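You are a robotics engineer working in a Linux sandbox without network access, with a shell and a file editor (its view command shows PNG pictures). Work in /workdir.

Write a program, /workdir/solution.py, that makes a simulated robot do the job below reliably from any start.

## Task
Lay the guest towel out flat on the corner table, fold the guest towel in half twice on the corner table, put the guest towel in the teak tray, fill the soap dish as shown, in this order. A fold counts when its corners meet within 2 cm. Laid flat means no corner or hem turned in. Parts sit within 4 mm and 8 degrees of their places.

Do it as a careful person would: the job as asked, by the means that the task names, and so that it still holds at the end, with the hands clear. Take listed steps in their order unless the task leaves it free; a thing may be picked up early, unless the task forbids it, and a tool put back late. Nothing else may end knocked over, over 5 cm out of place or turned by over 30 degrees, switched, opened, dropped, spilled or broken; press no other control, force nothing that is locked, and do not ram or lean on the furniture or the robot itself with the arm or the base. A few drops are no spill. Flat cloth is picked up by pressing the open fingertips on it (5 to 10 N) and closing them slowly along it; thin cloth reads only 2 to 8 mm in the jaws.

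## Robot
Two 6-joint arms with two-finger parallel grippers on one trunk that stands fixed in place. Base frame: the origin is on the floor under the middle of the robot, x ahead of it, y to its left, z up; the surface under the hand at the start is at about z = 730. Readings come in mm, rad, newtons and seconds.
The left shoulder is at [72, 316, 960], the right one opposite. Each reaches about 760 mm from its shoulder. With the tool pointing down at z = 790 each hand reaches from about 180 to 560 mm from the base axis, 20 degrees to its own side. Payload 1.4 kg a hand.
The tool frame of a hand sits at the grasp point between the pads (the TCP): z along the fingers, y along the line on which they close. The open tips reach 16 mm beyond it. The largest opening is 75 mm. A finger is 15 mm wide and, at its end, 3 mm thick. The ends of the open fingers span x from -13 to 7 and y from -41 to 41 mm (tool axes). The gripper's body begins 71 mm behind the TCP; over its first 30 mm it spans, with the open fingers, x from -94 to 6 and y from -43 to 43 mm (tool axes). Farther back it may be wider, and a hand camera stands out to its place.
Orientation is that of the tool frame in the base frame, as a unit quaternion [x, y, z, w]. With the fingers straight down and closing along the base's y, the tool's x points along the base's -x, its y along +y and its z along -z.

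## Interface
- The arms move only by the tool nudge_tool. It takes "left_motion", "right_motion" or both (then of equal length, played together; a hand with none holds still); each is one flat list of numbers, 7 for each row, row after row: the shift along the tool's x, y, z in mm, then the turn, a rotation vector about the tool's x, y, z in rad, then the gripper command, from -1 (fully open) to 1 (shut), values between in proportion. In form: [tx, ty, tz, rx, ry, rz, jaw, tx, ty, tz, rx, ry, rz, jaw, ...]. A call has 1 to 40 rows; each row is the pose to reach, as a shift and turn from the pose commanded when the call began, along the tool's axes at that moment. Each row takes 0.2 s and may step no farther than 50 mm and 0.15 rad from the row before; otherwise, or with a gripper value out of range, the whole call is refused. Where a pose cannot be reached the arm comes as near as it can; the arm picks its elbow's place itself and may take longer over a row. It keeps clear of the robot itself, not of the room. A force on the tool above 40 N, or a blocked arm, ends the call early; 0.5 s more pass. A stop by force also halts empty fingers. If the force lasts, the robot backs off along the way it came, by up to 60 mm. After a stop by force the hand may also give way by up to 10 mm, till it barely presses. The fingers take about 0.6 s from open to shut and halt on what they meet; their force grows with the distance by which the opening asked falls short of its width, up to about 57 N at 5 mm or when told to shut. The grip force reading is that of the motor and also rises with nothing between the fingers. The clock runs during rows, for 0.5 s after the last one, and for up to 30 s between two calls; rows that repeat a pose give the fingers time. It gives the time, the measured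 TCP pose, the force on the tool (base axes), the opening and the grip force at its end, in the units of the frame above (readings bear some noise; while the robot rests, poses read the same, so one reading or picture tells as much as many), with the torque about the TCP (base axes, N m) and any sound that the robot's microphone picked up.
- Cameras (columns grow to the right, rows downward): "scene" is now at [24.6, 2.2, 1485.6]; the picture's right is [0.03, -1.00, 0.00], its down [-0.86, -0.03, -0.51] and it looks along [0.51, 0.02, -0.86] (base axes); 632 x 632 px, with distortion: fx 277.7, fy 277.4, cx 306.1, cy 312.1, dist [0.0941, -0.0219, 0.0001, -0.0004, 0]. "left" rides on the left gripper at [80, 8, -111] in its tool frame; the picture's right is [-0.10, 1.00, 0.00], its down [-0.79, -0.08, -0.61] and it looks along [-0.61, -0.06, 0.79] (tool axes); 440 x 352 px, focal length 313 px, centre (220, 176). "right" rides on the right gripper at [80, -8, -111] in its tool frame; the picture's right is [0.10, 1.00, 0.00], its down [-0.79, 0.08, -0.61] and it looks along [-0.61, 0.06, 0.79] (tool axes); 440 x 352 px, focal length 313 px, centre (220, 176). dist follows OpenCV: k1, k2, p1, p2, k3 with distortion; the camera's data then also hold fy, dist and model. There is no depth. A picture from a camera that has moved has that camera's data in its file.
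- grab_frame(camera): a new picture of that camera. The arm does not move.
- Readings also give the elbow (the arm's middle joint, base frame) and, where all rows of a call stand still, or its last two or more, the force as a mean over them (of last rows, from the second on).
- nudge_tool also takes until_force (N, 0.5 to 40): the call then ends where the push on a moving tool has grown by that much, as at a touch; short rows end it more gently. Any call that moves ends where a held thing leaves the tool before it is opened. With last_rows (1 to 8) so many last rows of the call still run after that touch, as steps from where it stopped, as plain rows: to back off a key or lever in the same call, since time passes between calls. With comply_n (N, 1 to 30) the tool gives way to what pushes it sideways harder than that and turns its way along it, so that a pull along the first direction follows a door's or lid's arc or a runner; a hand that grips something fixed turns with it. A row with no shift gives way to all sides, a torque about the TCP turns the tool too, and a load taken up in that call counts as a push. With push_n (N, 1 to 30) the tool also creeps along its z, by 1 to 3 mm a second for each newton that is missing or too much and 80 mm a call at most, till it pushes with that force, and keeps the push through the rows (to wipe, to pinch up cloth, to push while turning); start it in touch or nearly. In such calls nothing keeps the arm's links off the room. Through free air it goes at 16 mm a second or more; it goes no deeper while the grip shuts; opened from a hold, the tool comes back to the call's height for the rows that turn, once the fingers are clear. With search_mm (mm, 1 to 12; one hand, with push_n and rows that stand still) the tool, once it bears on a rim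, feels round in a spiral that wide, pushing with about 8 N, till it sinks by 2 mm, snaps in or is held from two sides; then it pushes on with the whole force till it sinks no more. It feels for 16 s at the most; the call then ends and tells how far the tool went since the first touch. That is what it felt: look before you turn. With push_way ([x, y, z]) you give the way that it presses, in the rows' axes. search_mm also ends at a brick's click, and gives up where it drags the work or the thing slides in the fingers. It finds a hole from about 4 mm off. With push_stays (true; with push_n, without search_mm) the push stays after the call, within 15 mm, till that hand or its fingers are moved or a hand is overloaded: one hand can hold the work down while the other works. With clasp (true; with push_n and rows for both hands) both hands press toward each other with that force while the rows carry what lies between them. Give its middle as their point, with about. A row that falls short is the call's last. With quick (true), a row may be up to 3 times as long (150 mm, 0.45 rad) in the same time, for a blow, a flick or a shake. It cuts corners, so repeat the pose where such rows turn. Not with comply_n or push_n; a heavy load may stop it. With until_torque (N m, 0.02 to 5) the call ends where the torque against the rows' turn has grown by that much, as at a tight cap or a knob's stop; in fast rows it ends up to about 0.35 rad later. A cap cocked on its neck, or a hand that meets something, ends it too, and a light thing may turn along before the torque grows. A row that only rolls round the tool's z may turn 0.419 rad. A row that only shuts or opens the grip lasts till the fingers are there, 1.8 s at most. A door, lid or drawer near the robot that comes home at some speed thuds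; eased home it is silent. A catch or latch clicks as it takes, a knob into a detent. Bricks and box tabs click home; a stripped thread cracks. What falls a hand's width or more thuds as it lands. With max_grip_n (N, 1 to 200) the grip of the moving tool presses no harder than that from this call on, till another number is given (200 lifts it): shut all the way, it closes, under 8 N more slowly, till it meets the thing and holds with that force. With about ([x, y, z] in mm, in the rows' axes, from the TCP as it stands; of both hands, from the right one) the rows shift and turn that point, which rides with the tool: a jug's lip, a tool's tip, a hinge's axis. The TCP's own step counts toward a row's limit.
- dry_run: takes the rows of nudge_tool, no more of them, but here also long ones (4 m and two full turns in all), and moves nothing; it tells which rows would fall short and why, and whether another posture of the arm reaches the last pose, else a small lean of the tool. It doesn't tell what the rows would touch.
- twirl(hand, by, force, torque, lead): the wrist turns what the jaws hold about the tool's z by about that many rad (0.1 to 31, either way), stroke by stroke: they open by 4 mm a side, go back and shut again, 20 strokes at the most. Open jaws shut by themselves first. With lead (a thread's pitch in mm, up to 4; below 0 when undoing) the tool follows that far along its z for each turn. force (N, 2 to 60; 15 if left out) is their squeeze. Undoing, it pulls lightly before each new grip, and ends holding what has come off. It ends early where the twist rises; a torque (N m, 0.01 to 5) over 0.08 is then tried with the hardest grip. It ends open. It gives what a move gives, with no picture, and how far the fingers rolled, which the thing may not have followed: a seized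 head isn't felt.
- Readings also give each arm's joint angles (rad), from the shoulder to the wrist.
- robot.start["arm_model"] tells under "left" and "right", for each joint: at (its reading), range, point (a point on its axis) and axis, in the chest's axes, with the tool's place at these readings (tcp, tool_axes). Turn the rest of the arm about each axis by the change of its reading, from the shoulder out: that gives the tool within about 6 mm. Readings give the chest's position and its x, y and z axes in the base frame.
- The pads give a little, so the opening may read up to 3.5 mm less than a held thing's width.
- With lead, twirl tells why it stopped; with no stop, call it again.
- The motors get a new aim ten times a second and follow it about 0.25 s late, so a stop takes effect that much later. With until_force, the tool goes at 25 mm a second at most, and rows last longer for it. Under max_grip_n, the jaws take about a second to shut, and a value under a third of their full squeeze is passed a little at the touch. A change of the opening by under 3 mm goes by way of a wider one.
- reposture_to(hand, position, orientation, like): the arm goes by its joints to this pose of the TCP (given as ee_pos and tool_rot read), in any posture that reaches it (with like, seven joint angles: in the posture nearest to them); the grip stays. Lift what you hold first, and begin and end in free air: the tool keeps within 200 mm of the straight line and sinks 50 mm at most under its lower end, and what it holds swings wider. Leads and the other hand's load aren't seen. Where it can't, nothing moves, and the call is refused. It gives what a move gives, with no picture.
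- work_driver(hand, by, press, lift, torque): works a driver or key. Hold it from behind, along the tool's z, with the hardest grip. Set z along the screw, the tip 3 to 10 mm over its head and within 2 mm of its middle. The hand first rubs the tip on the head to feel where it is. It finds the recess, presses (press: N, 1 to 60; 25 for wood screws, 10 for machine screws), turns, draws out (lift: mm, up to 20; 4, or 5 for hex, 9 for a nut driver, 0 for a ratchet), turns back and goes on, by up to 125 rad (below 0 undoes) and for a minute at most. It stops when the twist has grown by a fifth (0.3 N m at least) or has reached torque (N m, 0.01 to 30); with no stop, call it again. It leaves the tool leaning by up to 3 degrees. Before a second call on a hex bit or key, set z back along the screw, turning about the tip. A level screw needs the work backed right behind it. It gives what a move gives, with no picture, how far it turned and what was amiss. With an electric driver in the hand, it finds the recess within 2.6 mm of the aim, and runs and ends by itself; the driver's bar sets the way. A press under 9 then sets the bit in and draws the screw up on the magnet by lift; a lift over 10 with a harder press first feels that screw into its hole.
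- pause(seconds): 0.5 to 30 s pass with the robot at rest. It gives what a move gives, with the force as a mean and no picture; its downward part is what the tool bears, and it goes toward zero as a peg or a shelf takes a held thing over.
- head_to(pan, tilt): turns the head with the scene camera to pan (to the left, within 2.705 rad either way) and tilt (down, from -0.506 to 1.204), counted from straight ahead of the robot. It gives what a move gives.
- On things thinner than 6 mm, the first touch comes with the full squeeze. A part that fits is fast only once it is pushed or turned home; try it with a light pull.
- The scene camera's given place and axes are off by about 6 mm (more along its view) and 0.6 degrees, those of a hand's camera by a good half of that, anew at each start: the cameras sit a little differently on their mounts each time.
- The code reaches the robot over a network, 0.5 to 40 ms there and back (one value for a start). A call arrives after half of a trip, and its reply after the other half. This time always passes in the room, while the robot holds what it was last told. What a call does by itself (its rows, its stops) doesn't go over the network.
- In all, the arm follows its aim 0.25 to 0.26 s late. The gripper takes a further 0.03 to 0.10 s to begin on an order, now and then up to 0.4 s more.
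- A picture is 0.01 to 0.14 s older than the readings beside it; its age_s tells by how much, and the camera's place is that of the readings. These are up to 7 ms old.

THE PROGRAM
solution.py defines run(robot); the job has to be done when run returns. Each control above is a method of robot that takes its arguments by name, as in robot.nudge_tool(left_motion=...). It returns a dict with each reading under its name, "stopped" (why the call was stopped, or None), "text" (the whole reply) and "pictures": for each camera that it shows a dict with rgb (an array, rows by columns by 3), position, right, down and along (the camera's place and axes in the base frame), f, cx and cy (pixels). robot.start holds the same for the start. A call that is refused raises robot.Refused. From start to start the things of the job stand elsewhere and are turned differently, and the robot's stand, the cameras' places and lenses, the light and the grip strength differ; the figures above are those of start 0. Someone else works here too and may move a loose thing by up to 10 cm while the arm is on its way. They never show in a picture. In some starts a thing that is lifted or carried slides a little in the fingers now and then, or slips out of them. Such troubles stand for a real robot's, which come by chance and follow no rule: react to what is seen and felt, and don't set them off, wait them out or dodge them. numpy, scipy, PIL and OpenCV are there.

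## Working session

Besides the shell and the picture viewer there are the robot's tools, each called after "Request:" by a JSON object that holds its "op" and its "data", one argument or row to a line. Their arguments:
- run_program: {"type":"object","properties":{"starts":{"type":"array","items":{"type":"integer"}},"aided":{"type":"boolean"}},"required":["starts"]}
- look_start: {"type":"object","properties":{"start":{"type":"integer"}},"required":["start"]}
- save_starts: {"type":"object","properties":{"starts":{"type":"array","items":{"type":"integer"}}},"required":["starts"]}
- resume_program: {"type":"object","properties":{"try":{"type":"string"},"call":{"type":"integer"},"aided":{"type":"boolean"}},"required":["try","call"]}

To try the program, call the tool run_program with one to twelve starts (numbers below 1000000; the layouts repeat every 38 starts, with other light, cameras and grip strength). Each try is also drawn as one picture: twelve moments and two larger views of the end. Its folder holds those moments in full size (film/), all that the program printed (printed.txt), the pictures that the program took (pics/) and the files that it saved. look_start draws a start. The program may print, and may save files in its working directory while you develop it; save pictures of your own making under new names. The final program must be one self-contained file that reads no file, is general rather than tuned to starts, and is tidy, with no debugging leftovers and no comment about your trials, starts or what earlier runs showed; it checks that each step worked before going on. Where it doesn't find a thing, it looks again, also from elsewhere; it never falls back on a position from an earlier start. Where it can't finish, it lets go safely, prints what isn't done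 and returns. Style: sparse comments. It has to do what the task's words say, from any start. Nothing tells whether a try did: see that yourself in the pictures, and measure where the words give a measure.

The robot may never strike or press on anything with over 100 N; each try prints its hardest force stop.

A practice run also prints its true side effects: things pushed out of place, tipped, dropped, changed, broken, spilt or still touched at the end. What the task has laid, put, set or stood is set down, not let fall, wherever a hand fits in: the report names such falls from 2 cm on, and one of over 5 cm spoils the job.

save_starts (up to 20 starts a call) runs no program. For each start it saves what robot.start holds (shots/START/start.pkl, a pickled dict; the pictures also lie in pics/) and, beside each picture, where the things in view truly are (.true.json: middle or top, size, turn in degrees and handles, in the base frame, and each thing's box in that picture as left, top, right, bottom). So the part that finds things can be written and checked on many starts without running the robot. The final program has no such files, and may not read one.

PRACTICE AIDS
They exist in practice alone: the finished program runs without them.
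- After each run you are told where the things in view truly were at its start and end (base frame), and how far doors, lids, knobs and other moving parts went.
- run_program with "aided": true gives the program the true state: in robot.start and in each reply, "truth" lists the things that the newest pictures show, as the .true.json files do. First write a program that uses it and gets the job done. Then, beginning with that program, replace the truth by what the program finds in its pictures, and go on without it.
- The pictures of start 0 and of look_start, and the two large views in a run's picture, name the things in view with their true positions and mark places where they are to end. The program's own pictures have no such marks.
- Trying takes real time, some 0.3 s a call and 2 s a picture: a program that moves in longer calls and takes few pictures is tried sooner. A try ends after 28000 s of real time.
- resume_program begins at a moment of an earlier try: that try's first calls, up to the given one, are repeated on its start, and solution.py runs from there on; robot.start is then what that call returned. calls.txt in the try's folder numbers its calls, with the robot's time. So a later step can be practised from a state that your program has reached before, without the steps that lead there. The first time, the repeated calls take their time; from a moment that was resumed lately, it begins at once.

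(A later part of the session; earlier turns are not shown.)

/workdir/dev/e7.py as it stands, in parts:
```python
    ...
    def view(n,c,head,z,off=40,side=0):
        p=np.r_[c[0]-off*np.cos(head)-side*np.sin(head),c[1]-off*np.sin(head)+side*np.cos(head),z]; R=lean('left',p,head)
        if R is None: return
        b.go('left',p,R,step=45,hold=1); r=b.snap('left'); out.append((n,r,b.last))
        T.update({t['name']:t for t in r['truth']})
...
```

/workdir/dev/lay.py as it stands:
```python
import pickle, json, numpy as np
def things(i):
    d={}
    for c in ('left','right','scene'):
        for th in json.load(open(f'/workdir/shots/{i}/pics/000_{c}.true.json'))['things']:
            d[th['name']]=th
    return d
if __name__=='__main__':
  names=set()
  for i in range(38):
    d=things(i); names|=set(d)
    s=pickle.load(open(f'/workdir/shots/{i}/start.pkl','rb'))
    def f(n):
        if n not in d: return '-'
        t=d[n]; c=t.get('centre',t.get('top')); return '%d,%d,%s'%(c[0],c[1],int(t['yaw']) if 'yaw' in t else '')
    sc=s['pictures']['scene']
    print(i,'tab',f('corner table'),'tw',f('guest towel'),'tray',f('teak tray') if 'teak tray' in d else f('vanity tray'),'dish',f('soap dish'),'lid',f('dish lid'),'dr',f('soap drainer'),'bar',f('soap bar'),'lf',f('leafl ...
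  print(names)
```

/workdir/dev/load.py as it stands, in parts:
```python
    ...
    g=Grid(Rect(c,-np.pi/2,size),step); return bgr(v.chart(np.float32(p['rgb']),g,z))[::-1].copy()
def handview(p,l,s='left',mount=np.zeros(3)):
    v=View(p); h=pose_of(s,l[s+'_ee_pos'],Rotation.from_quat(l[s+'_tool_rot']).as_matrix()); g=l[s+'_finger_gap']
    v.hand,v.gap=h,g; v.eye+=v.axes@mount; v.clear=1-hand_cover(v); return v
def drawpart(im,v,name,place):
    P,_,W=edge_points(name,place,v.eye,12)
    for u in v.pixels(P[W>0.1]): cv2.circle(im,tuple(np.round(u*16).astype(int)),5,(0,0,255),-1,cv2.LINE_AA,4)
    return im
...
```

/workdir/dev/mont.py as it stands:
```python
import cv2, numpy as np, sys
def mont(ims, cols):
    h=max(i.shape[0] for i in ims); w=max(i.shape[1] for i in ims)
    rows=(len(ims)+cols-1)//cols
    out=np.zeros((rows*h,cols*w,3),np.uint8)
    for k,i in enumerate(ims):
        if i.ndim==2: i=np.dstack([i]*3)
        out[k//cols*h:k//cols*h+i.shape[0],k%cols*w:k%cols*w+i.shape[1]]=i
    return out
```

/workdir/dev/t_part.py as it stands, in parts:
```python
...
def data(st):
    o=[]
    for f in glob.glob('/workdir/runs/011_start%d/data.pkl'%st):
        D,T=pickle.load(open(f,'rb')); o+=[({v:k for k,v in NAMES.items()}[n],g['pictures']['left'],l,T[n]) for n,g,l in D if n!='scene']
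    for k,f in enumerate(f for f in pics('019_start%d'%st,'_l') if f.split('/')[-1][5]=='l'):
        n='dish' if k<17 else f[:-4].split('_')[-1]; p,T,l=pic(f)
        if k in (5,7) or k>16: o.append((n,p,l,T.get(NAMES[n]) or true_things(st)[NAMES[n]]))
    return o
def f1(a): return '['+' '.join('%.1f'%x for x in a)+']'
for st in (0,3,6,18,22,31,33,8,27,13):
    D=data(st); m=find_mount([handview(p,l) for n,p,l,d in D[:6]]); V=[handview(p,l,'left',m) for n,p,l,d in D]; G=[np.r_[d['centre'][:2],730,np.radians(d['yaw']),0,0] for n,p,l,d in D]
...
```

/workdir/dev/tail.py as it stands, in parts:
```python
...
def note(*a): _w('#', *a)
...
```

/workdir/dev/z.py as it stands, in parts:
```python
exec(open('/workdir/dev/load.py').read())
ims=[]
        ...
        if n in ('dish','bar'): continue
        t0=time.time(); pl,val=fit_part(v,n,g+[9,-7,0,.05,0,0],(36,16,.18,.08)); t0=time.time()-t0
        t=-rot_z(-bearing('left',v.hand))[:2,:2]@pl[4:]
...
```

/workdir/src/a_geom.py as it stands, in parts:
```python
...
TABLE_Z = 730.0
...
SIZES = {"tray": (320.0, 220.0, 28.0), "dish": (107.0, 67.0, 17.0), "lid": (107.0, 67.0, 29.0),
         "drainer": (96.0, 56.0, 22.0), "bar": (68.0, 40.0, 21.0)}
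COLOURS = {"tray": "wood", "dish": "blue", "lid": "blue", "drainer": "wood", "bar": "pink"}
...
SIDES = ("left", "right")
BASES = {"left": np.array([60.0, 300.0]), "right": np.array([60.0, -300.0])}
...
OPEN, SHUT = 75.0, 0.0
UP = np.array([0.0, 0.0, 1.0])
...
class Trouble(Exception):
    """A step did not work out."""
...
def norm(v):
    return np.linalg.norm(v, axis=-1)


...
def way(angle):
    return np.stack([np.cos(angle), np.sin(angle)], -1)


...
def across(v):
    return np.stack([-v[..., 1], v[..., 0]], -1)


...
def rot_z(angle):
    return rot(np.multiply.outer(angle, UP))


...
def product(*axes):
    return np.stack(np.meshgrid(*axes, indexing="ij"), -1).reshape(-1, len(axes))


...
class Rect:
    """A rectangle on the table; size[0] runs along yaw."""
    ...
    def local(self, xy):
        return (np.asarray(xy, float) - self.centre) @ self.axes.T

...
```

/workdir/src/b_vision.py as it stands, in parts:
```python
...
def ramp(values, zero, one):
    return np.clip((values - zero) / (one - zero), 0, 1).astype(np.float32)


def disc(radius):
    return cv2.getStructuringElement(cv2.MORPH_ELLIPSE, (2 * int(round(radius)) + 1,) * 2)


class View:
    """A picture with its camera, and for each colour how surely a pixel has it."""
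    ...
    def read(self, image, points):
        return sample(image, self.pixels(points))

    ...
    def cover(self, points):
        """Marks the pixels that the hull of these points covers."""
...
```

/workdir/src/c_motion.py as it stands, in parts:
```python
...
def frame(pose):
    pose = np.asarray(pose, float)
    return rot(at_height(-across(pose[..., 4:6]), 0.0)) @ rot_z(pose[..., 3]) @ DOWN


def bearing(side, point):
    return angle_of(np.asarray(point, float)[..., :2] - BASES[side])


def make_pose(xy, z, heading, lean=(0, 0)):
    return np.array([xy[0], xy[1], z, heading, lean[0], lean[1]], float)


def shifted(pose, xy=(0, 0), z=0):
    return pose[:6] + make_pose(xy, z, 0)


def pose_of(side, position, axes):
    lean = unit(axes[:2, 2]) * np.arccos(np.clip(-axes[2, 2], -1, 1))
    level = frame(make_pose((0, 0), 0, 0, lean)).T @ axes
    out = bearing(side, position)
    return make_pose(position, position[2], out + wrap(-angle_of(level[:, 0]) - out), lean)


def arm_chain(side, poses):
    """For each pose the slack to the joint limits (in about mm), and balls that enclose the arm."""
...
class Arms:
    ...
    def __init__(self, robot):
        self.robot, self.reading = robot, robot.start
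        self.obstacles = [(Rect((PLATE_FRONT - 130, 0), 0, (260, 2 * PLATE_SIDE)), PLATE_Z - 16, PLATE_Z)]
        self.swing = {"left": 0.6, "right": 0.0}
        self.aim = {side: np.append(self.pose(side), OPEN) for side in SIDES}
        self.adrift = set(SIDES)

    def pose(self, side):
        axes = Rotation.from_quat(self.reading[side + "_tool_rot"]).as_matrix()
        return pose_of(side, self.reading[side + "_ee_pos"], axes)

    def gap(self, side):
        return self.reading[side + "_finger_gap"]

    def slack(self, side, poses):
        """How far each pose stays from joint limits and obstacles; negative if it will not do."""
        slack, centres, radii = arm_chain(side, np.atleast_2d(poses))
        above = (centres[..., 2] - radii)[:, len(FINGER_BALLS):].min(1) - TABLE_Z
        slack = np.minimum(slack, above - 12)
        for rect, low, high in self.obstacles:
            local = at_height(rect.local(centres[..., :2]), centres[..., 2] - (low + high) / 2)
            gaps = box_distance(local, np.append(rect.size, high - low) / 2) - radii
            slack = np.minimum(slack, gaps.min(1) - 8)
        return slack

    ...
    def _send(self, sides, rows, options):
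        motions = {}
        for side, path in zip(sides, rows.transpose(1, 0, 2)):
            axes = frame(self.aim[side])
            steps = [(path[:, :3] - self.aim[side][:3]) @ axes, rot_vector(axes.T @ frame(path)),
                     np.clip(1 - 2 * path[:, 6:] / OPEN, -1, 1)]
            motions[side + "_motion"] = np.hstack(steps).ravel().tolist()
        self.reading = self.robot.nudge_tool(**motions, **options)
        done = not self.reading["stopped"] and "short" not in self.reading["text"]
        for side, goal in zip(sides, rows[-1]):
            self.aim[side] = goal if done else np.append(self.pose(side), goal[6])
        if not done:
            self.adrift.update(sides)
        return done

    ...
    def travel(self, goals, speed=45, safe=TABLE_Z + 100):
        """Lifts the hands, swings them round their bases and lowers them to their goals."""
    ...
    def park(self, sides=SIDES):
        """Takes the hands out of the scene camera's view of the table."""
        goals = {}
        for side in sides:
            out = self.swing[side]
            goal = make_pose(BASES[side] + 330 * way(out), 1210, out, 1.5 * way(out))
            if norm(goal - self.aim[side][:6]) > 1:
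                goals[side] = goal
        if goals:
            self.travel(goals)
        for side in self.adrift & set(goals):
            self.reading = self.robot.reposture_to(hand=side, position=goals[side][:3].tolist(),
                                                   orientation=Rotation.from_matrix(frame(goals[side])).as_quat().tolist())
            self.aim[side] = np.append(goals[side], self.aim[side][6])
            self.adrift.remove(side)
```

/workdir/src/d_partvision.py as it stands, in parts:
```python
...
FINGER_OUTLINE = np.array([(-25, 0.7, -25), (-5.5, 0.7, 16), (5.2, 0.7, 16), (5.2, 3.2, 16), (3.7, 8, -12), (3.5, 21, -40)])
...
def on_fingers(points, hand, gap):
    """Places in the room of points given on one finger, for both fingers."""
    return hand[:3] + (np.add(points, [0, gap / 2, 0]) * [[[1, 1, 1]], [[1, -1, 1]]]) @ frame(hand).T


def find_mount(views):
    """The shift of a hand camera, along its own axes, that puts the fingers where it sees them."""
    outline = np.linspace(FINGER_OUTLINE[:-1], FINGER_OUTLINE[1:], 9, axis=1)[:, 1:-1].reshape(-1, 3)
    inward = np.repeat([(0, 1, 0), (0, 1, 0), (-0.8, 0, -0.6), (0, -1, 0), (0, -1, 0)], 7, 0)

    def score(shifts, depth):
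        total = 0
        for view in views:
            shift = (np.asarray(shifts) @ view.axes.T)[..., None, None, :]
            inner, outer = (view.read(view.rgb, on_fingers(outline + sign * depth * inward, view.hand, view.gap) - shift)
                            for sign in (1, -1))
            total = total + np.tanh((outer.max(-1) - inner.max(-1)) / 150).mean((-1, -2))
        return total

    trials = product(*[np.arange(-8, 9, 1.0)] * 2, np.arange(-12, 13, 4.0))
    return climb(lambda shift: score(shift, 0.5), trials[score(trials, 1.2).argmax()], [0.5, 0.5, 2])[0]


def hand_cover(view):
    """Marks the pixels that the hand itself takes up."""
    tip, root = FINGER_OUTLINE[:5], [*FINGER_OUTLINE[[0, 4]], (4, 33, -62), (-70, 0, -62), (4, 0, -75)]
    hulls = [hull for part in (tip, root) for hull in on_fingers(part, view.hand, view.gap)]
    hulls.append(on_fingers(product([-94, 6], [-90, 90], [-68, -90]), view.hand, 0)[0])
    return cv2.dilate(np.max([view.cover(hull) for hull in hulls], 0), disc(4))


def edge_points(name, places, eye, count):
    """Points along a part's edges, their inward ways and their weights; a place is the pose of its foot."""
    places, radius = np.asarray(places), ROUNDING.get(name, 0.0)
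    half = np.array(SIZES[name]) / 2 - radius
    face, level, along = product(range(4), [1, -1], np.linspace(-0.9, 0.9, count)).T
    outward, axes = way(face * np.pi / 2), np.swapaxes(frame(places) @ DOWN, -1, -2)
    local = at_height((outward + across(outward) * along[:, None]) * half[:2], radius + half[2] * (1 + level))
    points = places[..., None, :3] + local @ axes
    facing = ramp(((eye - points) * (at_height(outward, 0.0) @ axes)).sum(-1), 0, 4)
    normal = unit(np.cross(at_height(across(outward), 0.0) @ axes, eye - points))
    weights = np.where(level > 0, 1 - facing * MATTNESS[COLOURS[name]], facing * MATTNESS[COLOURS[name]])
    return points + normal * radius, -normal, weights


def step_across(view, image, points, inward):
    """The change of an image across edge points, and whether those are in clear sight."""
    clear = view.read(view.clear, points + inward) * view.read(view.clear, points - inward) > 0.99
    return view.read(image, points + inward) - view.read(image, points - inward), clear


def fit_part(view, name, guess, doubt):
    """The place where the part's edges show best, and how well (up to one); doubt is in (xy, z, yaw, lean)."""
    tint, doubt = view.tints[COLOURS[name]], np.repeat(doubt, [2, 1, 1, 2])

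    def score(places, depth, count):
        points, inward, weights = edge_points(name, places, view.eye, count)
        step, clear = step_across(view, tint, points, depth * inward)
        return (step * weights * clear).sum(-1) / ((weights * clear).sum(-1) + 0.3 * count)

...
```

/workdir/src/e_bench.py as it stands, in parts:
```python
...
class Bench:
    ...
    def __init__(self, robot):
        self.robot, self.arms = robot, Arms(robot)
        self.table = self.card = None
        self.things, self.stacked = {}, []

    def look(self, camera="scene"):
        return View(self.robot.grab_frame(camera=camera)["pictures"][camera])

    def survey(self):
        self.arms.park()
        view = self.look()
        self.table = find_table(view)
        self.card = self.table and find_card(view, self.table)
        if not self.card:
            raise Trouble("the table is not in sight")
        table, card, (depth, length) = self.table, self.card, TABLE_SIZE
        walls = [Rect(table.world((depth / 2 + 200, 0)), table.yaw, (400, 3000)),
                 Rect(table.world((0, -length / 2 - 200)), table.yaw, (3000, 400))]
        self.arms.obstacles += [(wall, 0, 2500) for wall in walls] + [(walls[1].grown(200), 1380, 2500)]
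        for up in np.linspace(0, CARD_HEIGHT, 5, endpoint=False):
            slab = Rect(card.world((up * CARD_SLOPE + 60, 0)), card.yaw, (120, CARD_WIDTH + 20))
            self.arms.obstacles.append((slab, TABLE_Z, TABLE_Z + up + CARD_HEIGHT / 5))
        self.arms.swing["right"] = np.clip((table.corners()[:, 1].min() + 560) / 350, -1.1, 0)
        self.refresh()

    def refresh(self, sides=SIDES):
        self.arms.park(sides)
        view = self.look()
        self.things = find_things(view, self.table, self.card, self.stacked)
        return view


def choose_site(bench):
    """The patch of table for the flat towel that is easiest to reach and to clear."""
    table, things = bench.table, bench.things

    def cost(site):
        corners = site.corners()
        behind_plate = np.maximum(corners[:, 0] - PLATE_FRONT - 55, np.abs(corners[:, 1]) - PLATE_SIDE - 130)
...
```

View /workdir/v/s.png

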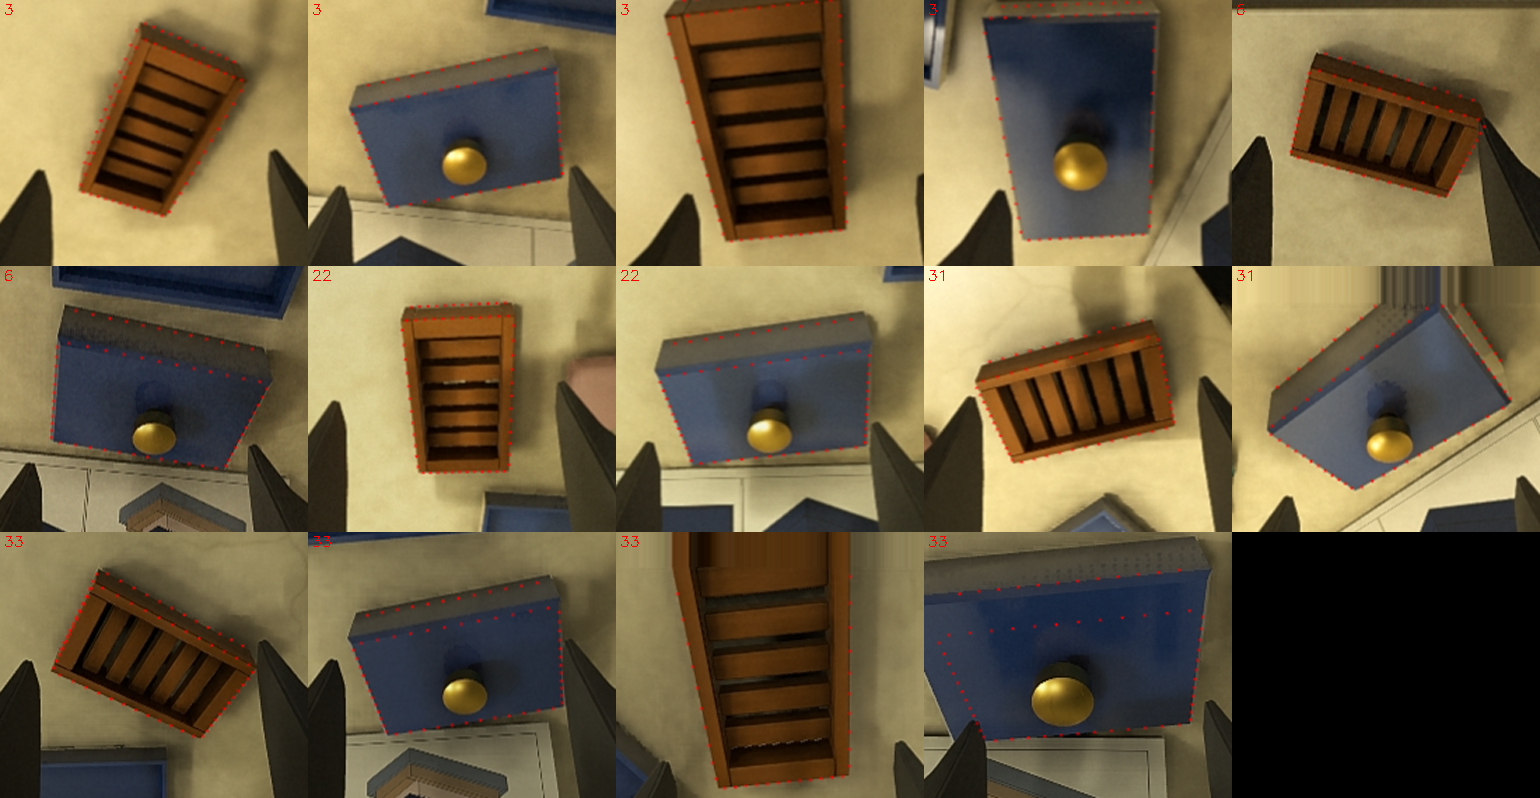

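```bash
cd /workdir; python3 - <<'E'
s=open('src/d_partvision.py').read()
a=s.index('def fit_part')
s=s[:a]+'''def edge_score(view, name, places, depth, count):
    points, inward, weights = edge_points(name, places, view.eye, count)
    inward *= depth * max(SIZES[name][0] / 150, 1)
    tint, clear = step_across(view, view.tints[COLOURS[name]], points, inward)
    contrast = ramp(norm(step_across(view, view.rgb, points, inward)[0]), 5, 45)
    return ((tint + contrast * ramp(tint, 0, 0.1)) * weights * clear).sum(-1) / (2 * (weights * clear).sum(-1) + 0.6 * count)


def snap_to_edges(view, name, place, guess, doubt):
    pixel = norm(place[:3] - view.eye) / view.focal[0]
    tint, plain = view.tints[COLOURS[name]], view.rgb / 255
    for image, reach in ((tint, 7), (tint, 4), (plain, 2), (plain, 2)):
        points, inward, weights = edge_points(name, place, view.eye, 20)
        depths = pixel * np.linspace(-reach, reach, 41)[:, None]
        step, clear = step_across(view, image, points + depths[..., None] * inward, pixel * inward)
        step = ndimage.gaussian_filter1d(step if image is tint else norm(step), 10 / reach, axis=0, mode="nearest")
        best = step.argmax(0)
        weights = weights * clear.all(0) * (best % 40 > 0) * ramp(step.max(0), 0.03, 0.15)
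        edges = points + depths[best] * inward

        def misses(trial):
            moved, normal, _ = edge_points(name, trial, view.eye, 20)
            miss = ((moved - edges) * normal).sum(1) / (0.2 * reach * pixel)
            return np.append(weights * np.sign(miss) * np.sqrt(np.log1p(miss ** 2)), (trial - guess) / doubt)

        place = least_squares(misses, place, x_scale=[1, 1, 1, 0.02, 0.02, 0.02], ftol=1e-4).x
    return place


def fit_part(view, name, guess, doubt):
    """The place where the part's edges show best, and how well (up to one); doubt is in (xy, z, yaw, lean)."""
    def span(limit, step):
        return np.arange(-(limit // step), limit // step + 1) * step

    def best_near(place, offsets, turns, depth):
        trials = place + product(offsets, offsets, [0], turns, [0], [0])
        return trials[edge_score(view, name, trials, depth, 5).argmax()]

    rough = best_near(guess, span(doubt[0], 3), span(doubt[2], 0.06), 4)
    sight = view.eye - rough[:3] - UP * SIZES[name][2]
    found = []
    for rise in span(doubt[1], 10):
        place = shifted(rough, rise * sight[:2] / sight[2], rise)
        place = best_near(place, span(min(doubt[0], 12), 1.5), span(min(doubt[2], 0.065), 0.03), 2)
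        place = snap_to_edges(view, name, place, guess, np.repeat(doubt, [2, 1, 1, 2]))
        found.append((place, edge_score(view, name, place, 1.0, 12)))
    return max(found, key=lambda item: item[1])


'''
open('src/d_partvision.py','w').write(s)
E
cd dev; sed -i 's/(36,16,.18,.08)/(36,20,.18,.08)/' z.py t_part.py; python3 t_part.py | sed 's/ di0.[0-9]\(\[[^]]*\]\)z[-0-9]*/ \1/g'
```

```text
0  dr0.7[-0.0 -2.1]z-3 ba0.7[-3.2 1.8]z-3 li0.7[-1.3 0.7]z-0 [0.2 -0.3] [0.4 -0.3] [0.2 -0.3] [0.3 0.0] [0.4 -0.3] [0.4 -0.5] [0.3 -0.4] [0.4 -0.5] [0.5 -0.5]
3  dr0.7[3.4 1.5]z-6 ba0.7[1.0 3.1]z-6 li0.6[1.1 0.1]z-6 [3.7 0.8] [3.7 0.6] [3.6 0.7] [3.7 0.9] [3.7 0.8] [3.7 0.6] [3.7 0.2] [3.6 0.8] [3.8 0.6] [2.9 1.9] [2.6 1.4] dr0.8[3.5 1.2]z-4 ba0.9[4.3 0.3]z-0 li0.6[2.6 3.2]z-6
6  dr0.7[-0.6 -1.9]z-0 ba0.7[-4.1 2.4]z7 li0.5[-3.1 -1.7]z6 [-2.5 -0.8] [-2.7 -1.2] [-2.7 -0.5] [-2.6 -0.8] [-2.4 -0.9] [-2.5 -1.0] [-2.5 -0.5] [-3.0 -0.6] [-2.6 -0.7] [-2.4 -0.8]
18  dr0.7[2.3 -0.4]z0 ba0.6[-0.5 0.6]z-2 li0.6[0.4 1.3]z-0 [1.0 0.4] [1.2 0.2] [0.9 0.6] [1.0 0.4] [0.8 0.5] [0.7 0.5] [1.0 0.0] [0.9 -0.2] [0.9 -0.2] [2.0 -2.4] [0.9 -0.1] [0.9 -0.4] dr0.9[-0.0 -1.2]z-1 li0.8[0.3 0.3]z0
22  dr0.7[-3.3 -2.2]z-4 ba0.6[-3.9 4.3]z-1 li0.6[-6.3 -3.3]z7 [-1.8 -1.8] [-2.0 -1.9] [-2.1 -2.0] [-2.1 -1.9] [-2.0 -1.9] [-1.7 -2.1] [-2.7 -2.0] [-2.9 -1.6] [-3.2 -1.5] [-2.7 -1.6]
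31  dr0.6[-0.2 1.4]z1 ba0.7[0.4 3.2]z4 li0.6[-2.8 1.0]z12 [-2.0 1.4] [-2.1 1.4] [-1.9 1.3] [-2.3 1.4] [-2.4 1.7] [-2.1 1.5] [-2.1 1.3] [-2.8 1.0] [-2.9 1.4] [-2.1 0.7]
33  dr0.7[-2.9 -1.1]z-0 ba0.7[-1.8 1.1]z4 li0.6[-7.6 -0.3]z19 [-2.3 1.3] [-3.1 1.1] [-3.1 1.3] [-3.1 1.2] [-3.2 1.4] [-3.1 1.3] [-3.4 1.3] [-4.0 1.7] [-3.9 1.6] [-3.2 1.8] [-3.7 1.5] [-3.7 1.7] dr0.6[-1.4 -1.2]z-1 ba0.7[-4.1 2.1]z-0 li0.7[-9.1 0.2]z22
8  [0.0 0.7] [-0.0 0.2] dr0.7[0.5 -0.1]z-2 ba0.8[0.6 2.1]z-1 li0.8[-0.3 1.3]z-2
27  [3.1 0.3] [2.9 -0.4] dr0.7[3.0 -1.0]z-1 ba0.7[3.6 -1.3]z-0 li0.7[1.6 -2.2]z-2
13  [3.2 3.4] [3.3 3.5] dr0.8[3.6 2.2]z-3 ba0.8[7.3 3.1]z-4 li0.7[5.1 2.5]z-3
0.8131401538848877Traceback (most recent call last):
  File "/workdir/dev/t_part.py", line 21, in <module>
    print(t0); save(ims[:8],4)
               ~~~~^^^^^^^^^^^
  File "<string>", line 10, in save
  File "/workdir/dev/mont.py", line 3, in mont
    h=max(i.shape[0] for i in ims); w=max(i.shape[1] for i in ims)
ValueError: max() iterable argument is empty
```

```bash
cd /workdir/dev; python3 - <<'E'
s=open('t_part.py').read(); exec(s[:s.index('for st in (0,3')])
for st in (0,3,6,18,22,31,33,8,27,13):
    D=data(st); m=find_mount([handview(p,l) for n,p,l,d in D[:4]]); k=0
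    for n,p,l,d in D:
        k+=n=='dish'
        if n=='bar' or (n=='dish' and k!=2): continue
        v=handview(p,l,'left',m); g=np.r_[d['centre'][:2],730,np.radians(d['yaw']),0,0]
        pl,val=fit_part(v,n,g,(36,20,.18,.08)); B=rot_z(-bearing('left',v.hand))
        Q=frame(g)@frame(pl).T; tcp=g[:3]+Q@(v.hand[:3]-pl[:3])
        print(st,n[:2],'r%d z%d'%(norm(v.hand[:2]-BASES['left']),v.hand[2]),'lean',f1(np.degrees(B[:2,:2]@v.hand[4:])),'err',f1(np.degrees(-B[:2,:2]@pl[4:])),'tcp',f1(B@(tcp-v.hand[:3])),'q',f1(l['left_joint angles'][1:4]))
E
```

```text
0 dr r352 z840 lean [0.4 -0.1] err [-0.0 -2.1] tcp [-2.0 1.5 3.6] q [0.6 0.0 1.6]
0 li r487 z863 lean [7.3 0.0] err [-1.3 0.7] tcp [0.0 -2.6 1.8] q [1.1 0.0 0.7]
0 di r435 z845 lean [0.4 -0.1] err [0.4 -0.4] tcp [-1.3 -0.3 -1.2] q [0.9 0.0 1.1]
3 dr r179 z843 lean [0.3 -0.0] err [3.4 1.5] tcp [-2.0 2.3 3.8] q [-0.0 0.0 2.4]
3 li r447 z863 lean [0.1 -0.1] err [1.1 0.1] tcp [1.0 4.1 5.7] q [1.0 0.0 0.9]
3 di r394 z843 lean [0.2 0.1] err [3.7 0.6] tcp [-0.8 5.4 0.3] q [0.7 0.0 1.4]
3 dr r226 z794 lean [0.3 -0.1] err [3.5 1.2] tcp [-1.4 2.1 4.6] q [0.3 0.0 2.3]
3 li r496 z826 lean [0.3 -0.0] err [2.6 3.2] tcp [-0.1 -1.8 7.1] q [1.1 0.0 0.8]
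6 dr r257 z839 lean [0.2 -0.1] err [-0.6 -1.8] tcp [-6.7 0.5 1.0] q [0.3 0.0 2.1]
6 li r530 z856 lean [17.7 0.1] err [-3.1 -1.6] tcp [-6.6 -0.3 -3.4] q [1.0 0.0 0.8]
6 di r463 z843 lean [0.6 -0.2] err [-2.7 -1.2] tcp [-3.0 -3.5 -2.2] q [1.1 0.0 0.8]
18 dr r291 z840 lean [-0.1 0.2] err [2.4 -0.3] tcp [-6.6 -0.1 -2.4] q [0.4 0.0 2.0]
18 li r475 z862 lean [4.6 -0.1] err [0.4 1.3] tcp [-1.9 -5.3 -0.5] q [1.0 0.0 0.7]
18 di r339 z838 lean [-0.4 0.2] err [1.0 0.3] tcp [-1.1 -2.1 -1.3] q [0.5 0.0 1.7]
18 dr r335 z793 lean [-2.9 -15.5] err [-0.0 -1.2] tcp [-0.2 1.0 0.5] q [0.6 0.0 1.9]
18 li r511 z825 lean [0.1 0.1] err [0.3 0.2] tcp [0.6 -1.1 -0.6] q [1.1 0.0 0.8]
22 dr r322 z840 lean [0.2 -0.1] err [-3.3 -2.2] tcp [-1.4 -2.3 6.5] q [0.5 0.0 1.8]
22 li r524 z856 lean [15.4 -0.2] err [-6.3 -3.3] tcp [-4.9 4.5 -1.7] q [1.1 0.0 0.7]
22 di r460 z841 lean [0.4 0.1] err [-2.0 -1.9] tcp [-3.3 -2.7 -1.0] q [1.0 0.0 0.8]
31 dr r283 z840 lean [-0.2 -0.1] err [-0.2 1.4] tcp [-5.1 7.5 -0.4] q [0.4 0.0 2.0]
31 li r563 z861 lean [25.3 0.1] err [-2.8 0.9] tcp [-2.3 8.2 -9.7] q [1.0 0.0 0.7]
31 di r408 z837 lean [-0.5 0.2] err [-2.2 1.5] tcp [-1.8 5.7 -2.7] q [0.8 0.0 1.3]
33 dr r277 z840 lean [0.2 -0.0] err [-2.9 -1.1] tcp [-3.1 3.3 2.7] q [0.3 0.0 2.0]
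33 li r486 z857 lean [6.9 -0.1] err [-7.6 -0.2] tcp [-12.4 1.4 -11.2] q [1.1 0.0 0.7]
33 di r381 z838 lean [-0.6 0.0] err [-3.1 1.1] tcp [-1.1 -1.1 -1.2] q [0.7 0.0 1.5]
33 dr r332 z795 lean [0.1 0.3] err [-3.2 0.5] tcp [-8.4 -34.8 -0.5] q [0.5 0.0 1.9]
33 li r541 z829 lean [17.1 2.0] err [-9.1 0.2] tcp [-18.6 1.5 -20.9] q [1.1 0.0 0.7]
8 di r428 z816 lean [0.3 -0.1] err [-0.0 0.1] tcp [0.7 2.0 0.1] q [0.8 0.0 1.4]
8 dr r342 z793 lean [0.1 -0.1] err [0.5 -0.0] tcp [-0.8 3.4 2.5] q [0.5 0.0 1.9]
8 li r519 z823 lean [1.7 0.1] err [-0.2 1.1] tcp [0.8 -5.3 1.9] q [1.1 0.0 0.7]
27 di r371 z814 lean [-0.4 -0.1] err [2.9 -0.4] tcp [-1.2 1.3 1.8] q [0.6 0.0 1.8]
27 dr r342 z795 lean [0.2 -0.1] err [3.0 -1.0] tcp [0.6 -2.9 1.2] q [0.6 0.0 1.9]
27 li r473 z828 lean [0.9 -0.1] err [1.7 -2.3] tcp [1.5 3.9 2.2] q [1.2 0.0 0.6]
13 di r370 z812 lean [-0.4 -0.0] err [3.2 3.5] tcp [-3.4 0.6 -1.1] q [0.6 0.0 1.8]
13 dr r293 z794 lean [0.1 -0.1] err [4.1 1.7] tcp [1.6 5.6 3.7] q [0.4 0.0 2.1]
13 li r483 z828 lean [0.6 0.2] err [5.1 2.6] tcp [-0.4 -4.3 3.2] q [1.1 0.0 0.8]
```

```bash
cd /workdir; python3 - <<'E'
s=open('src/c_motion.py').read()
s=s.replace('''        self.swing = {"left": 0.6, "right": 0.0}
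''','''        self.swing = {"left": 0.6, "right": 0.0}
        self.tilt = {side: np.zeros(2) for side in SIDES}
''')
s=s.replace('''        return pose_of(side, self.reading[side + "_ee_pos"], axes)
''','''        pose = pose_of(side, self.reading[side + "_ee_pos"], axes)
        return 2 * pose - self.as_read(side, pose)

    def as_read(self, side, poses):
        """The poses less the tilt (outward, sideways) that the hand has beyond its readings."""
        poses = np.array(poses, float)
        out = way(bearing(side, poses))
        poses[..., 4:6] -= out * self.tilt[side][0] + across(out) * self.tilt[side][1]
        return poses

    def add_tilt(self, side, tilt):
        told = self.as_read(side, self.aim[side])
        self.tilt[side] += tilt
        self.aim[side] += told - self.as_read(side, self.aim[side])
''')
s=s.replace("arm_chain(side, np.atleast_2d(poses))","arm_chain(side, np.atleast_2d(self.as_read(side, poses)))")
s=s.replace('''            axes = frame(self.aim[side])
            steps''','''            axes, path = frame(self.as_read(side, self.aim[side])), self.as_read(side, path)
            steps''')
s=s.replace('''            self.reading = self.robot.reposture_to(hand=side, position=goals[side][:3].tolist(),
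                                                   orientation=Rotation.from_matrix(frame(goals[side])).as_quat().tolist())
''','''            turn = Rotation.from_matrix(frame(self.as_read(side, goals[side]))).as_quat()
            self.reading = self.robot.reposture_to(hand=side, position=goals[side][:3].tolist(), orientation=turn.tolist())
''')
open('src/c_motion.py','w').write(s)

s=open('src/d_partvision.py').read()
a=s.index('def hand_cover'); b=s.index('def edge_points')
s=s[:a]+s[b:]
s=s.replace('def find_mount','''class HandView(View):
    """A hand camera's picture, put right by what is known of the hand's tilt and the camera's mount."""

    def __init__(self, picture, hand, as_read, gap, mount):
        turn = frame(hand) @ frame(as_read).T
        axes = {key: turn @ picture[key] for key in ("right", "down", "along")}
        eye = hand[:3] + turn @ (picture["position"] - hand[:3]) + mount @ list(axes.values())
        super().__init__({**picture, **axes, "position": eye})
        self.hand, self.gap = hand, gap
        self.clear = np.ones(self.rgb.shape[:2], np.float32)
        tip, root = FINGER_OUTLINE[:5], [*FINGER_OUTLINE[[0, 4]], (4, 33, -62), (-70, 0, -62), (4, 0, -75)]
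        palm = on_fingers(product([-94, 6], [-90, 90], [-68, -90]), hand, 0)[0]
        for hull in (*on_fingers(tip, hand, gap), *on_fingers(root, hand, gap), palm):
            self.hide(hull)

    def hide(self, hull):
        self.clear *= 1 - cv2.dilate(self.cover(hull), disc(4))


def find_mount''')
open('src/d_partvision.py','w').write(s)

s=open('src/e_bench.py').read()
s=s.replace('''        self.things, self.stacked = {}, []

    def look(self, camera="scene"):
        return View(self.robot.grab_frame(camera=camera)["pictures"][camera])
''','''        self.things, self.stacked = {}, []
        self.mounts = {side: np.zeros(3) for side in SIDES}

    def shoot(self, side):
        hand = self.arms.pose(side)
        return self.robot.grab_frame(camera=side)["pictures"][side], hand, self.arms.as_read(side, hand), self.arms.gap(side)

    def look(self, camera="scene"):
        if camera in SIDES:
            return HandView(*self.shoot(camera), self.mounts[camera])
        return View(self.robot.grab_frame(camera=camera)["pictures"][camera])

    def calibrate(self, side, name):
        """Learns the camera's mount from the fingers, and the hand's tilt from a thing that stands level."""
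        arms, size = self.arms, SIZES[name]
        for _ in range(3):
            rect, shots = self.things[name], []
            for turn in (-0.7, 0, 0.7):
                heading = bearing(side, rect.centre) + turn
                pose = make_pose(rect.centre - 0.38 * size[0] * way(heading), TABLE_Z + 45 + 0.5 * size[0], heading)
                arms.travel({side: np.append(pose, OPEN)})
                shots.append(self.shoot(side))
            self.mounts[side] = find_mount([HandView(*shot, np.zeros(3)) for shot in shots])
            tilts = []
            for shot in shots:
                view = HandView(*shot, self.mounts[side])
                place, fit = fit_part(view, name, make_pose(rect.centre, TABLE_Z, rect.yaw), (42, 20, 0.18, 0.08))
                note('calib', side, self.mounts[side], fit, place[:3] - [*rect.centre, TABLE_Z], np.degrees(Rect((0, 0), bearing(side, view.hand), (0, 0)).local(-place[4:])))  #D
                if fit > 0.35:
                    tilts.append(Rect((0, 0), bearing(side, view.hand), (0, 0)).local(-place[4:]))
            if len(tilts) > 1:
                return arms.add_tilt(side, np.median(tilts, 0))
            self.refresh()
        raise Trouble(f"the {name} is not in sight")
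''')
open('src/e_bench.py','w').write(s)
s=open('dev/load.py').read()
a=s.index('def handview'); b=s.index('def drawpart')
s=s[:a]+'''def handview(p,l,s='left',mount=np.zeros(3),tilt=(0,0)):
    r=pose_of(s,l[s+'_ee_pos'],Rotation.from_quat(l[s+'_tool_rot']).as_matrix()); o=way(bearing(s,r))
    return HandView(p,r+np.r_[0,0,0,0,o*tilt[0]+across(o)*tilt[1]],r,l[s+'_finger_gap'],np.array(mount))
def f1(a): return '['+' '.join('%.1f'%x for x in a)+']'
'''+s[b:]
open('dev/load.py','w').write(s)
E
grep -h "flat" runs/012_start*/log.txt | grep pic; cat runs/012_start9/log.txt | sed -n '14,200p' | cut -c1-190; python3 - <<'E'
import json
for i in (0,1,5): print([t for t in json.load(open(f'/workdir/shots/{i}/pics/000_scene.true.json'))['things'] if 'towel' in t['name']])
E
```

```text
57 pic p014_s_flat [[293,296,733],[248,-197,740],[535,-215,740],[481,259,733]] 0.92 756.0
56 pic p014_s_flat [[279,49,733],[238,-446,741],[519,-467,736],[557,9,733]] 0.95 742.0
57 pic p014_s_flat [[441,-182,733],[421,-286,985],[388,-290,1184],[354,-290,808]] 0.13 1231.0
64 pic p015_s_flat [[327,224,733],[287,-268,744],[569,-283,738],[567,175,733]] 0.92 747.0
12 t25  r n15 [ 390.  -310.6 1209.4] [-2 86 -3] F [1 0 0] g 39.8
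13 pic p003_s [[446,203,733],[427,37,733],[494,-72,733],[496,221,733]] 0.23 816.0
# tray off [ 2.9 26.5] -2.15
14 t30  r n14 [ 578.  -303.2  790.4] [ 2 11  0] F [-2  0 -1] g 54.7
15 t31  r n4 [ 582.1 -302.4  762. ] [ 2 12  0] F [ 0 -1  1] g 54.7
16 t33  r n4 [ 580.3 -305.3  758. ] [ 1 11  1] F [ 0 -1  0] g 5.8
17 t35  r n5 [ 581.8 -322.8  758.2] [ 0 11  1] F [-2  1  0] g 5.8
18 t36  r n2 [ 581.7 -325.7  758.4] [ 0 11  1] F [2 1 0] g 39.8
19 t39  r n15 [ 389.2 -310.3 1209.2] [-1 86 -2] F [ 1 -1  0] g 39.8
20 pic p004_s [[446,203,733],[427,37,733],[494,-72,733],[496,221,733]] 0.23 816.0
# tray off [ 2.9 21.5] -2.15
21 pic p005_s [[446,203,733],[427,37,733],[494,-72,733],[496,221,733]] 0.23 816.0
22 t46  r n21 [499.9 -23.5 777.8] [-81   1   0] F [0 0 1] g 45.8
23 pic p006_r
# pinch right [504.1 -62. ] seen [ -7.2 -13.8] fit 0.43 [-84.7  98.2 -81.1   0.   -0. ]
24 t48  r n5 [494.1 -33.7 751.7] [-81   0   1] F [-3 -2  8] g 45.8
25 t56  r n7 [492.9 -33.3 752.1] [-81   0   1] F [-2 -1  6] g 7.2
26 t57  r n4 [490.2 -36.  802.2] [-81  -1   0] F [-1  0 -1] g 7.2
27 t63  r n26 [ 391.5   55.9 1321.6] [47 57 62] F [1 1 1] g 6.7
28 pic p007_s_hang [[333,63,752],[330,64,1062],[402,72,1339],[362,136,874]] 0.08 1339.0
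29 t69  r n27 [ 391.5 -314.7  931.3] [-86   1   0] F [-2  0  0] g 6.7
30 pic p008_s [[351,107,734],[431,-229,734],[392,-339,925],[472,-2,733]] 0.43 931.0
31 t74  l n18 [359.1  84.2 773.9] [77  0  0] F [ 0 -1  2] g 46.1
32 pic p009_l
# pinch left [355.3 130.5] seen [-14.5 -10. ] fit 0.73 [92.  76.9 77.   0.   0. ]
33 t76  l n6 [346.1  68.7 750.1] [77  0 -1] F [-2  2 12] g 46.1
34 t83  l n7 [345.2  64.6 750. ] [77  0 -2] F [0 2 9] g 7.9
35 t84  l n4 [341.8  70.5 803.9] [77 -1  0] F [ 3 -1 -2] g 7.2
36 t87  l n12 [ 458.8  183.9 1038.4] [75  8 -6] F [-6  0 -4] g 7.0 r n12 [ 459.1 -274.8 1040.4] [-86   8   3] F [-3  1 -2] g 6.7
# stretch 460 458.7
37 t88  l n1 [ 460.6  199.4 1038.3] [75  8 -6] F [-2 -1 -2] g 7.0 r n1 [ 460.4 -287.7 1037.3] [-86  10   0] F [-1  0 -1] g 6.7
# stretch 490 487.1
38 t89  l n1 [ 460.6  212.9 1037.5] [75  8 -6] F [ 4 -1  3] g 7.2 r n1 [ 460.4 -302.5 1040.5] [-86  11   0] F [-3  1 -2] g 6.7
# stretch 520 515.41
39 t90  l n1 [ 459.9  224.8 1038.6] [75  8 -7] F [-2 -2 -2] g 7.2 r n1 [ 460.2 -313.9 1041.1] [-86  11   1] F [-2  1 -2] g 6.7
# stretch 550 538.71
40 t90  l n1 [ 458.9  234.7 1040.2] [75 11 -2] F [ 2 -3  1] g 7.2 r n1 [ 460.  -323.1 1041.4] [-86  11   2] F [-5  3 -3] g 6.7
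# stretch 580 557.8
41 pic p010_s_diag [[468,260,1040],[455,-162,810],[461,-345,1033],[465,90,858]] 0.14 1045.0
42 t94  l n14 [302.8 220.3 790.8] [75  0 -1] F [ 3  1 -1] g 7.0 r n14 [ 302.9 -309.7  790.5] [-86   0   1] F [ 3  0 -1] g 6.7
43 t94  l n2 [294.4 174.6 762.1] [75  0 -1] F [-1  2  3] g 7.0
44 t96  l n4 [294.3 175.3 763.6] [75  0  0] F [ 2  0 -2] g 45.8
45 t98  l n4 [294.2 174.9 842.2] [75  0  0] F [ 1  0 -3] g 45.8
46 t102  l n17 [ 330.6  486.1 1208.2] [35 70 49] F [ 1 -2 -1] g 45.8
47 pic p011_s [[284,235,735],[454,-175,733],[303,-334,783],[430,97,733]] 0.57 789.0
48 t106  l n18 [438.2 108.4 776.5] [27  0  0] F [1 0 2] g 45.8
49 pic p012_l
# pinch left [466.9 122.9] seen [-14.  -11.2] fit 0.88 [ 28.6 111.2  27.5   0.    0. ]
50 t108  l n6 [425.   93.4 750.3] [27  1 -1] F [-2  2  8] g 45.8
51 t116  l n7 [427.6  88.5 751.3] [27  1 -2] F [ 1 -1  5] g 6.2
52 t117  l n4 [420.8  94.3 801.8] [27 -1 -1] F [ 1 -1 -1] g 3.4
53 t120  l n12 [ 339.   155.2 1066.8] [43 11 -3] F [ 0  1 -4] g 3.4 r n12 [ 341.6 -243.5 1068.4] [-42  11   0] F [-4  0 -5] g 6.7
# stretch 400 398.71
54 t121  l n1 [ 339.9  168.4 1068.6] [43 11 -3] F [ 3 -2  2] g 3.4 r n1 [ 342.1 -257.6 1068.3] [-42  11   0] F [1 0 0] g 6.7
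# stretch 430 426.01
55 t121  l n1 [ 338.8  174.9 1070.2] [43 11 -5] F [ 2 -4  1] g 3.4 r n1 [ 342.3 -264.3 1069. ] [-41  11   2] F [-1  4 -3] g 7.0
# stretch 460 439.22
@ keep edge call 55
56 t123  l n5 [ 270.9  163.1 1059.4] [43  6 -9] F [2 0 1] g 3.4 r n5 [ 272.5 -249.6 1059.6] [-41  11   1] F [ 1 -1  0] g 6.7
57 pic p013_s_edge [[306,216,815],[264,-264,786],[293,-270,1055],[303,175,1025]] 0.2 1060.0
58 t127  l n17 [521.8 162.1 792.2] [44  1  0] F [-3  0  1] g 3.4 r n17 [ 522.5 -251.9  791.7] [-41   1   0] F [-8  0  0] g 6.7
59 t128  l n4 [551.7 165.4 754.5] [44  3 -1] F [-4  0  2] g 3.4 r n4 [ 554.2 -256.4  754.2] [-41   0   0] F [-12   0   2] g 6.7
60 pic p014_s_laid [[329,225,733],[287,-268,744],[573,-274,747],[561,185,733]] 0.88 754.0
61 t140  l n4 [551.9 168.4 755.1] [44  3  0] F [-11   3   2] g 46.3 r n4 [ 552.9 -257.5  751.1] [-41   0   0] F [ 1  0 -1] g 45.8
62 t141  l n4 [551.3 168.8 831.7] [44  6  0] F [ 3 -1 -3] g 46.3 r n4 [ 553.2 -257.9  829.8] [-41   2   0] F [-5  1 -2] g 45.8
63 t145  l n17 [ 331.2  484.6 1209.7] [34 71 49] F [ 1 -1 -2] g 46.3 r n17 [ 388.9 -310.7 1207.9] [-2 86 -2] F [0 0 1] g 45.8
64 pic p015_s_flat [[327,224,733],[287,-268,744],[569,-283,738],[567,175,733]] 0.92 747.0
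@ keep flat call 64
[{'name': 'guest towel', 'centre': [394.0, 159.0, 753.0], 'corners': [[441.0, 293.0, 743.0], [308.0, 235.0, 740.0], [408.0, -13.0, 733.0], [448.0, 28.0, 748.0]], 'top_z': 818.0, 'own_corners': [[406.0, 263.0, 733.0], [361.0, 106.0, 733.0], [408.0, -13.0, 733.0], [460.0, 275.0, 733.0]], 'lies_open': 0.24, 'box': [209, 302, 315, 357]}]
[{'name': 'guest towel', 'centre': [484.0, 106.0, 753.0], 'corners': [[508.0, 247.0, 736.0], [390.0, 172.0, 740.0], [518.0, -63.0, 733.0], [553.0, -17.0, 748.0]], 'top_z': 818.0, 'own_corners': [[482.0, 213.0, 733.0], [457.0, 49.0, 733.0], [518.0, -63.0, 733.0], [533.0, 232.0, 733.0]], 'lies_open': 0.24, 'box': [209, 307, 305, 374]}]
[{'name': 'guest towel', 'centre': [507.0, -83.0, 753.0], 'corners': [[464.0, 23.0, 740.0], [443.0, -242.0, 733.0], [498.0, -223.0, 746.0], [615.0, -4.0, 733.0]], 'top_z': 818.0, 'own_corners': [[563.0, 7.0, 733.0], [453.0, -118.0, 733.0], [443.0, -242.0, 733.0], [615.0, -4.0, 733.0]], 'lies_open': 0.24, 'box': [275, 314, 355, 357]}]
```

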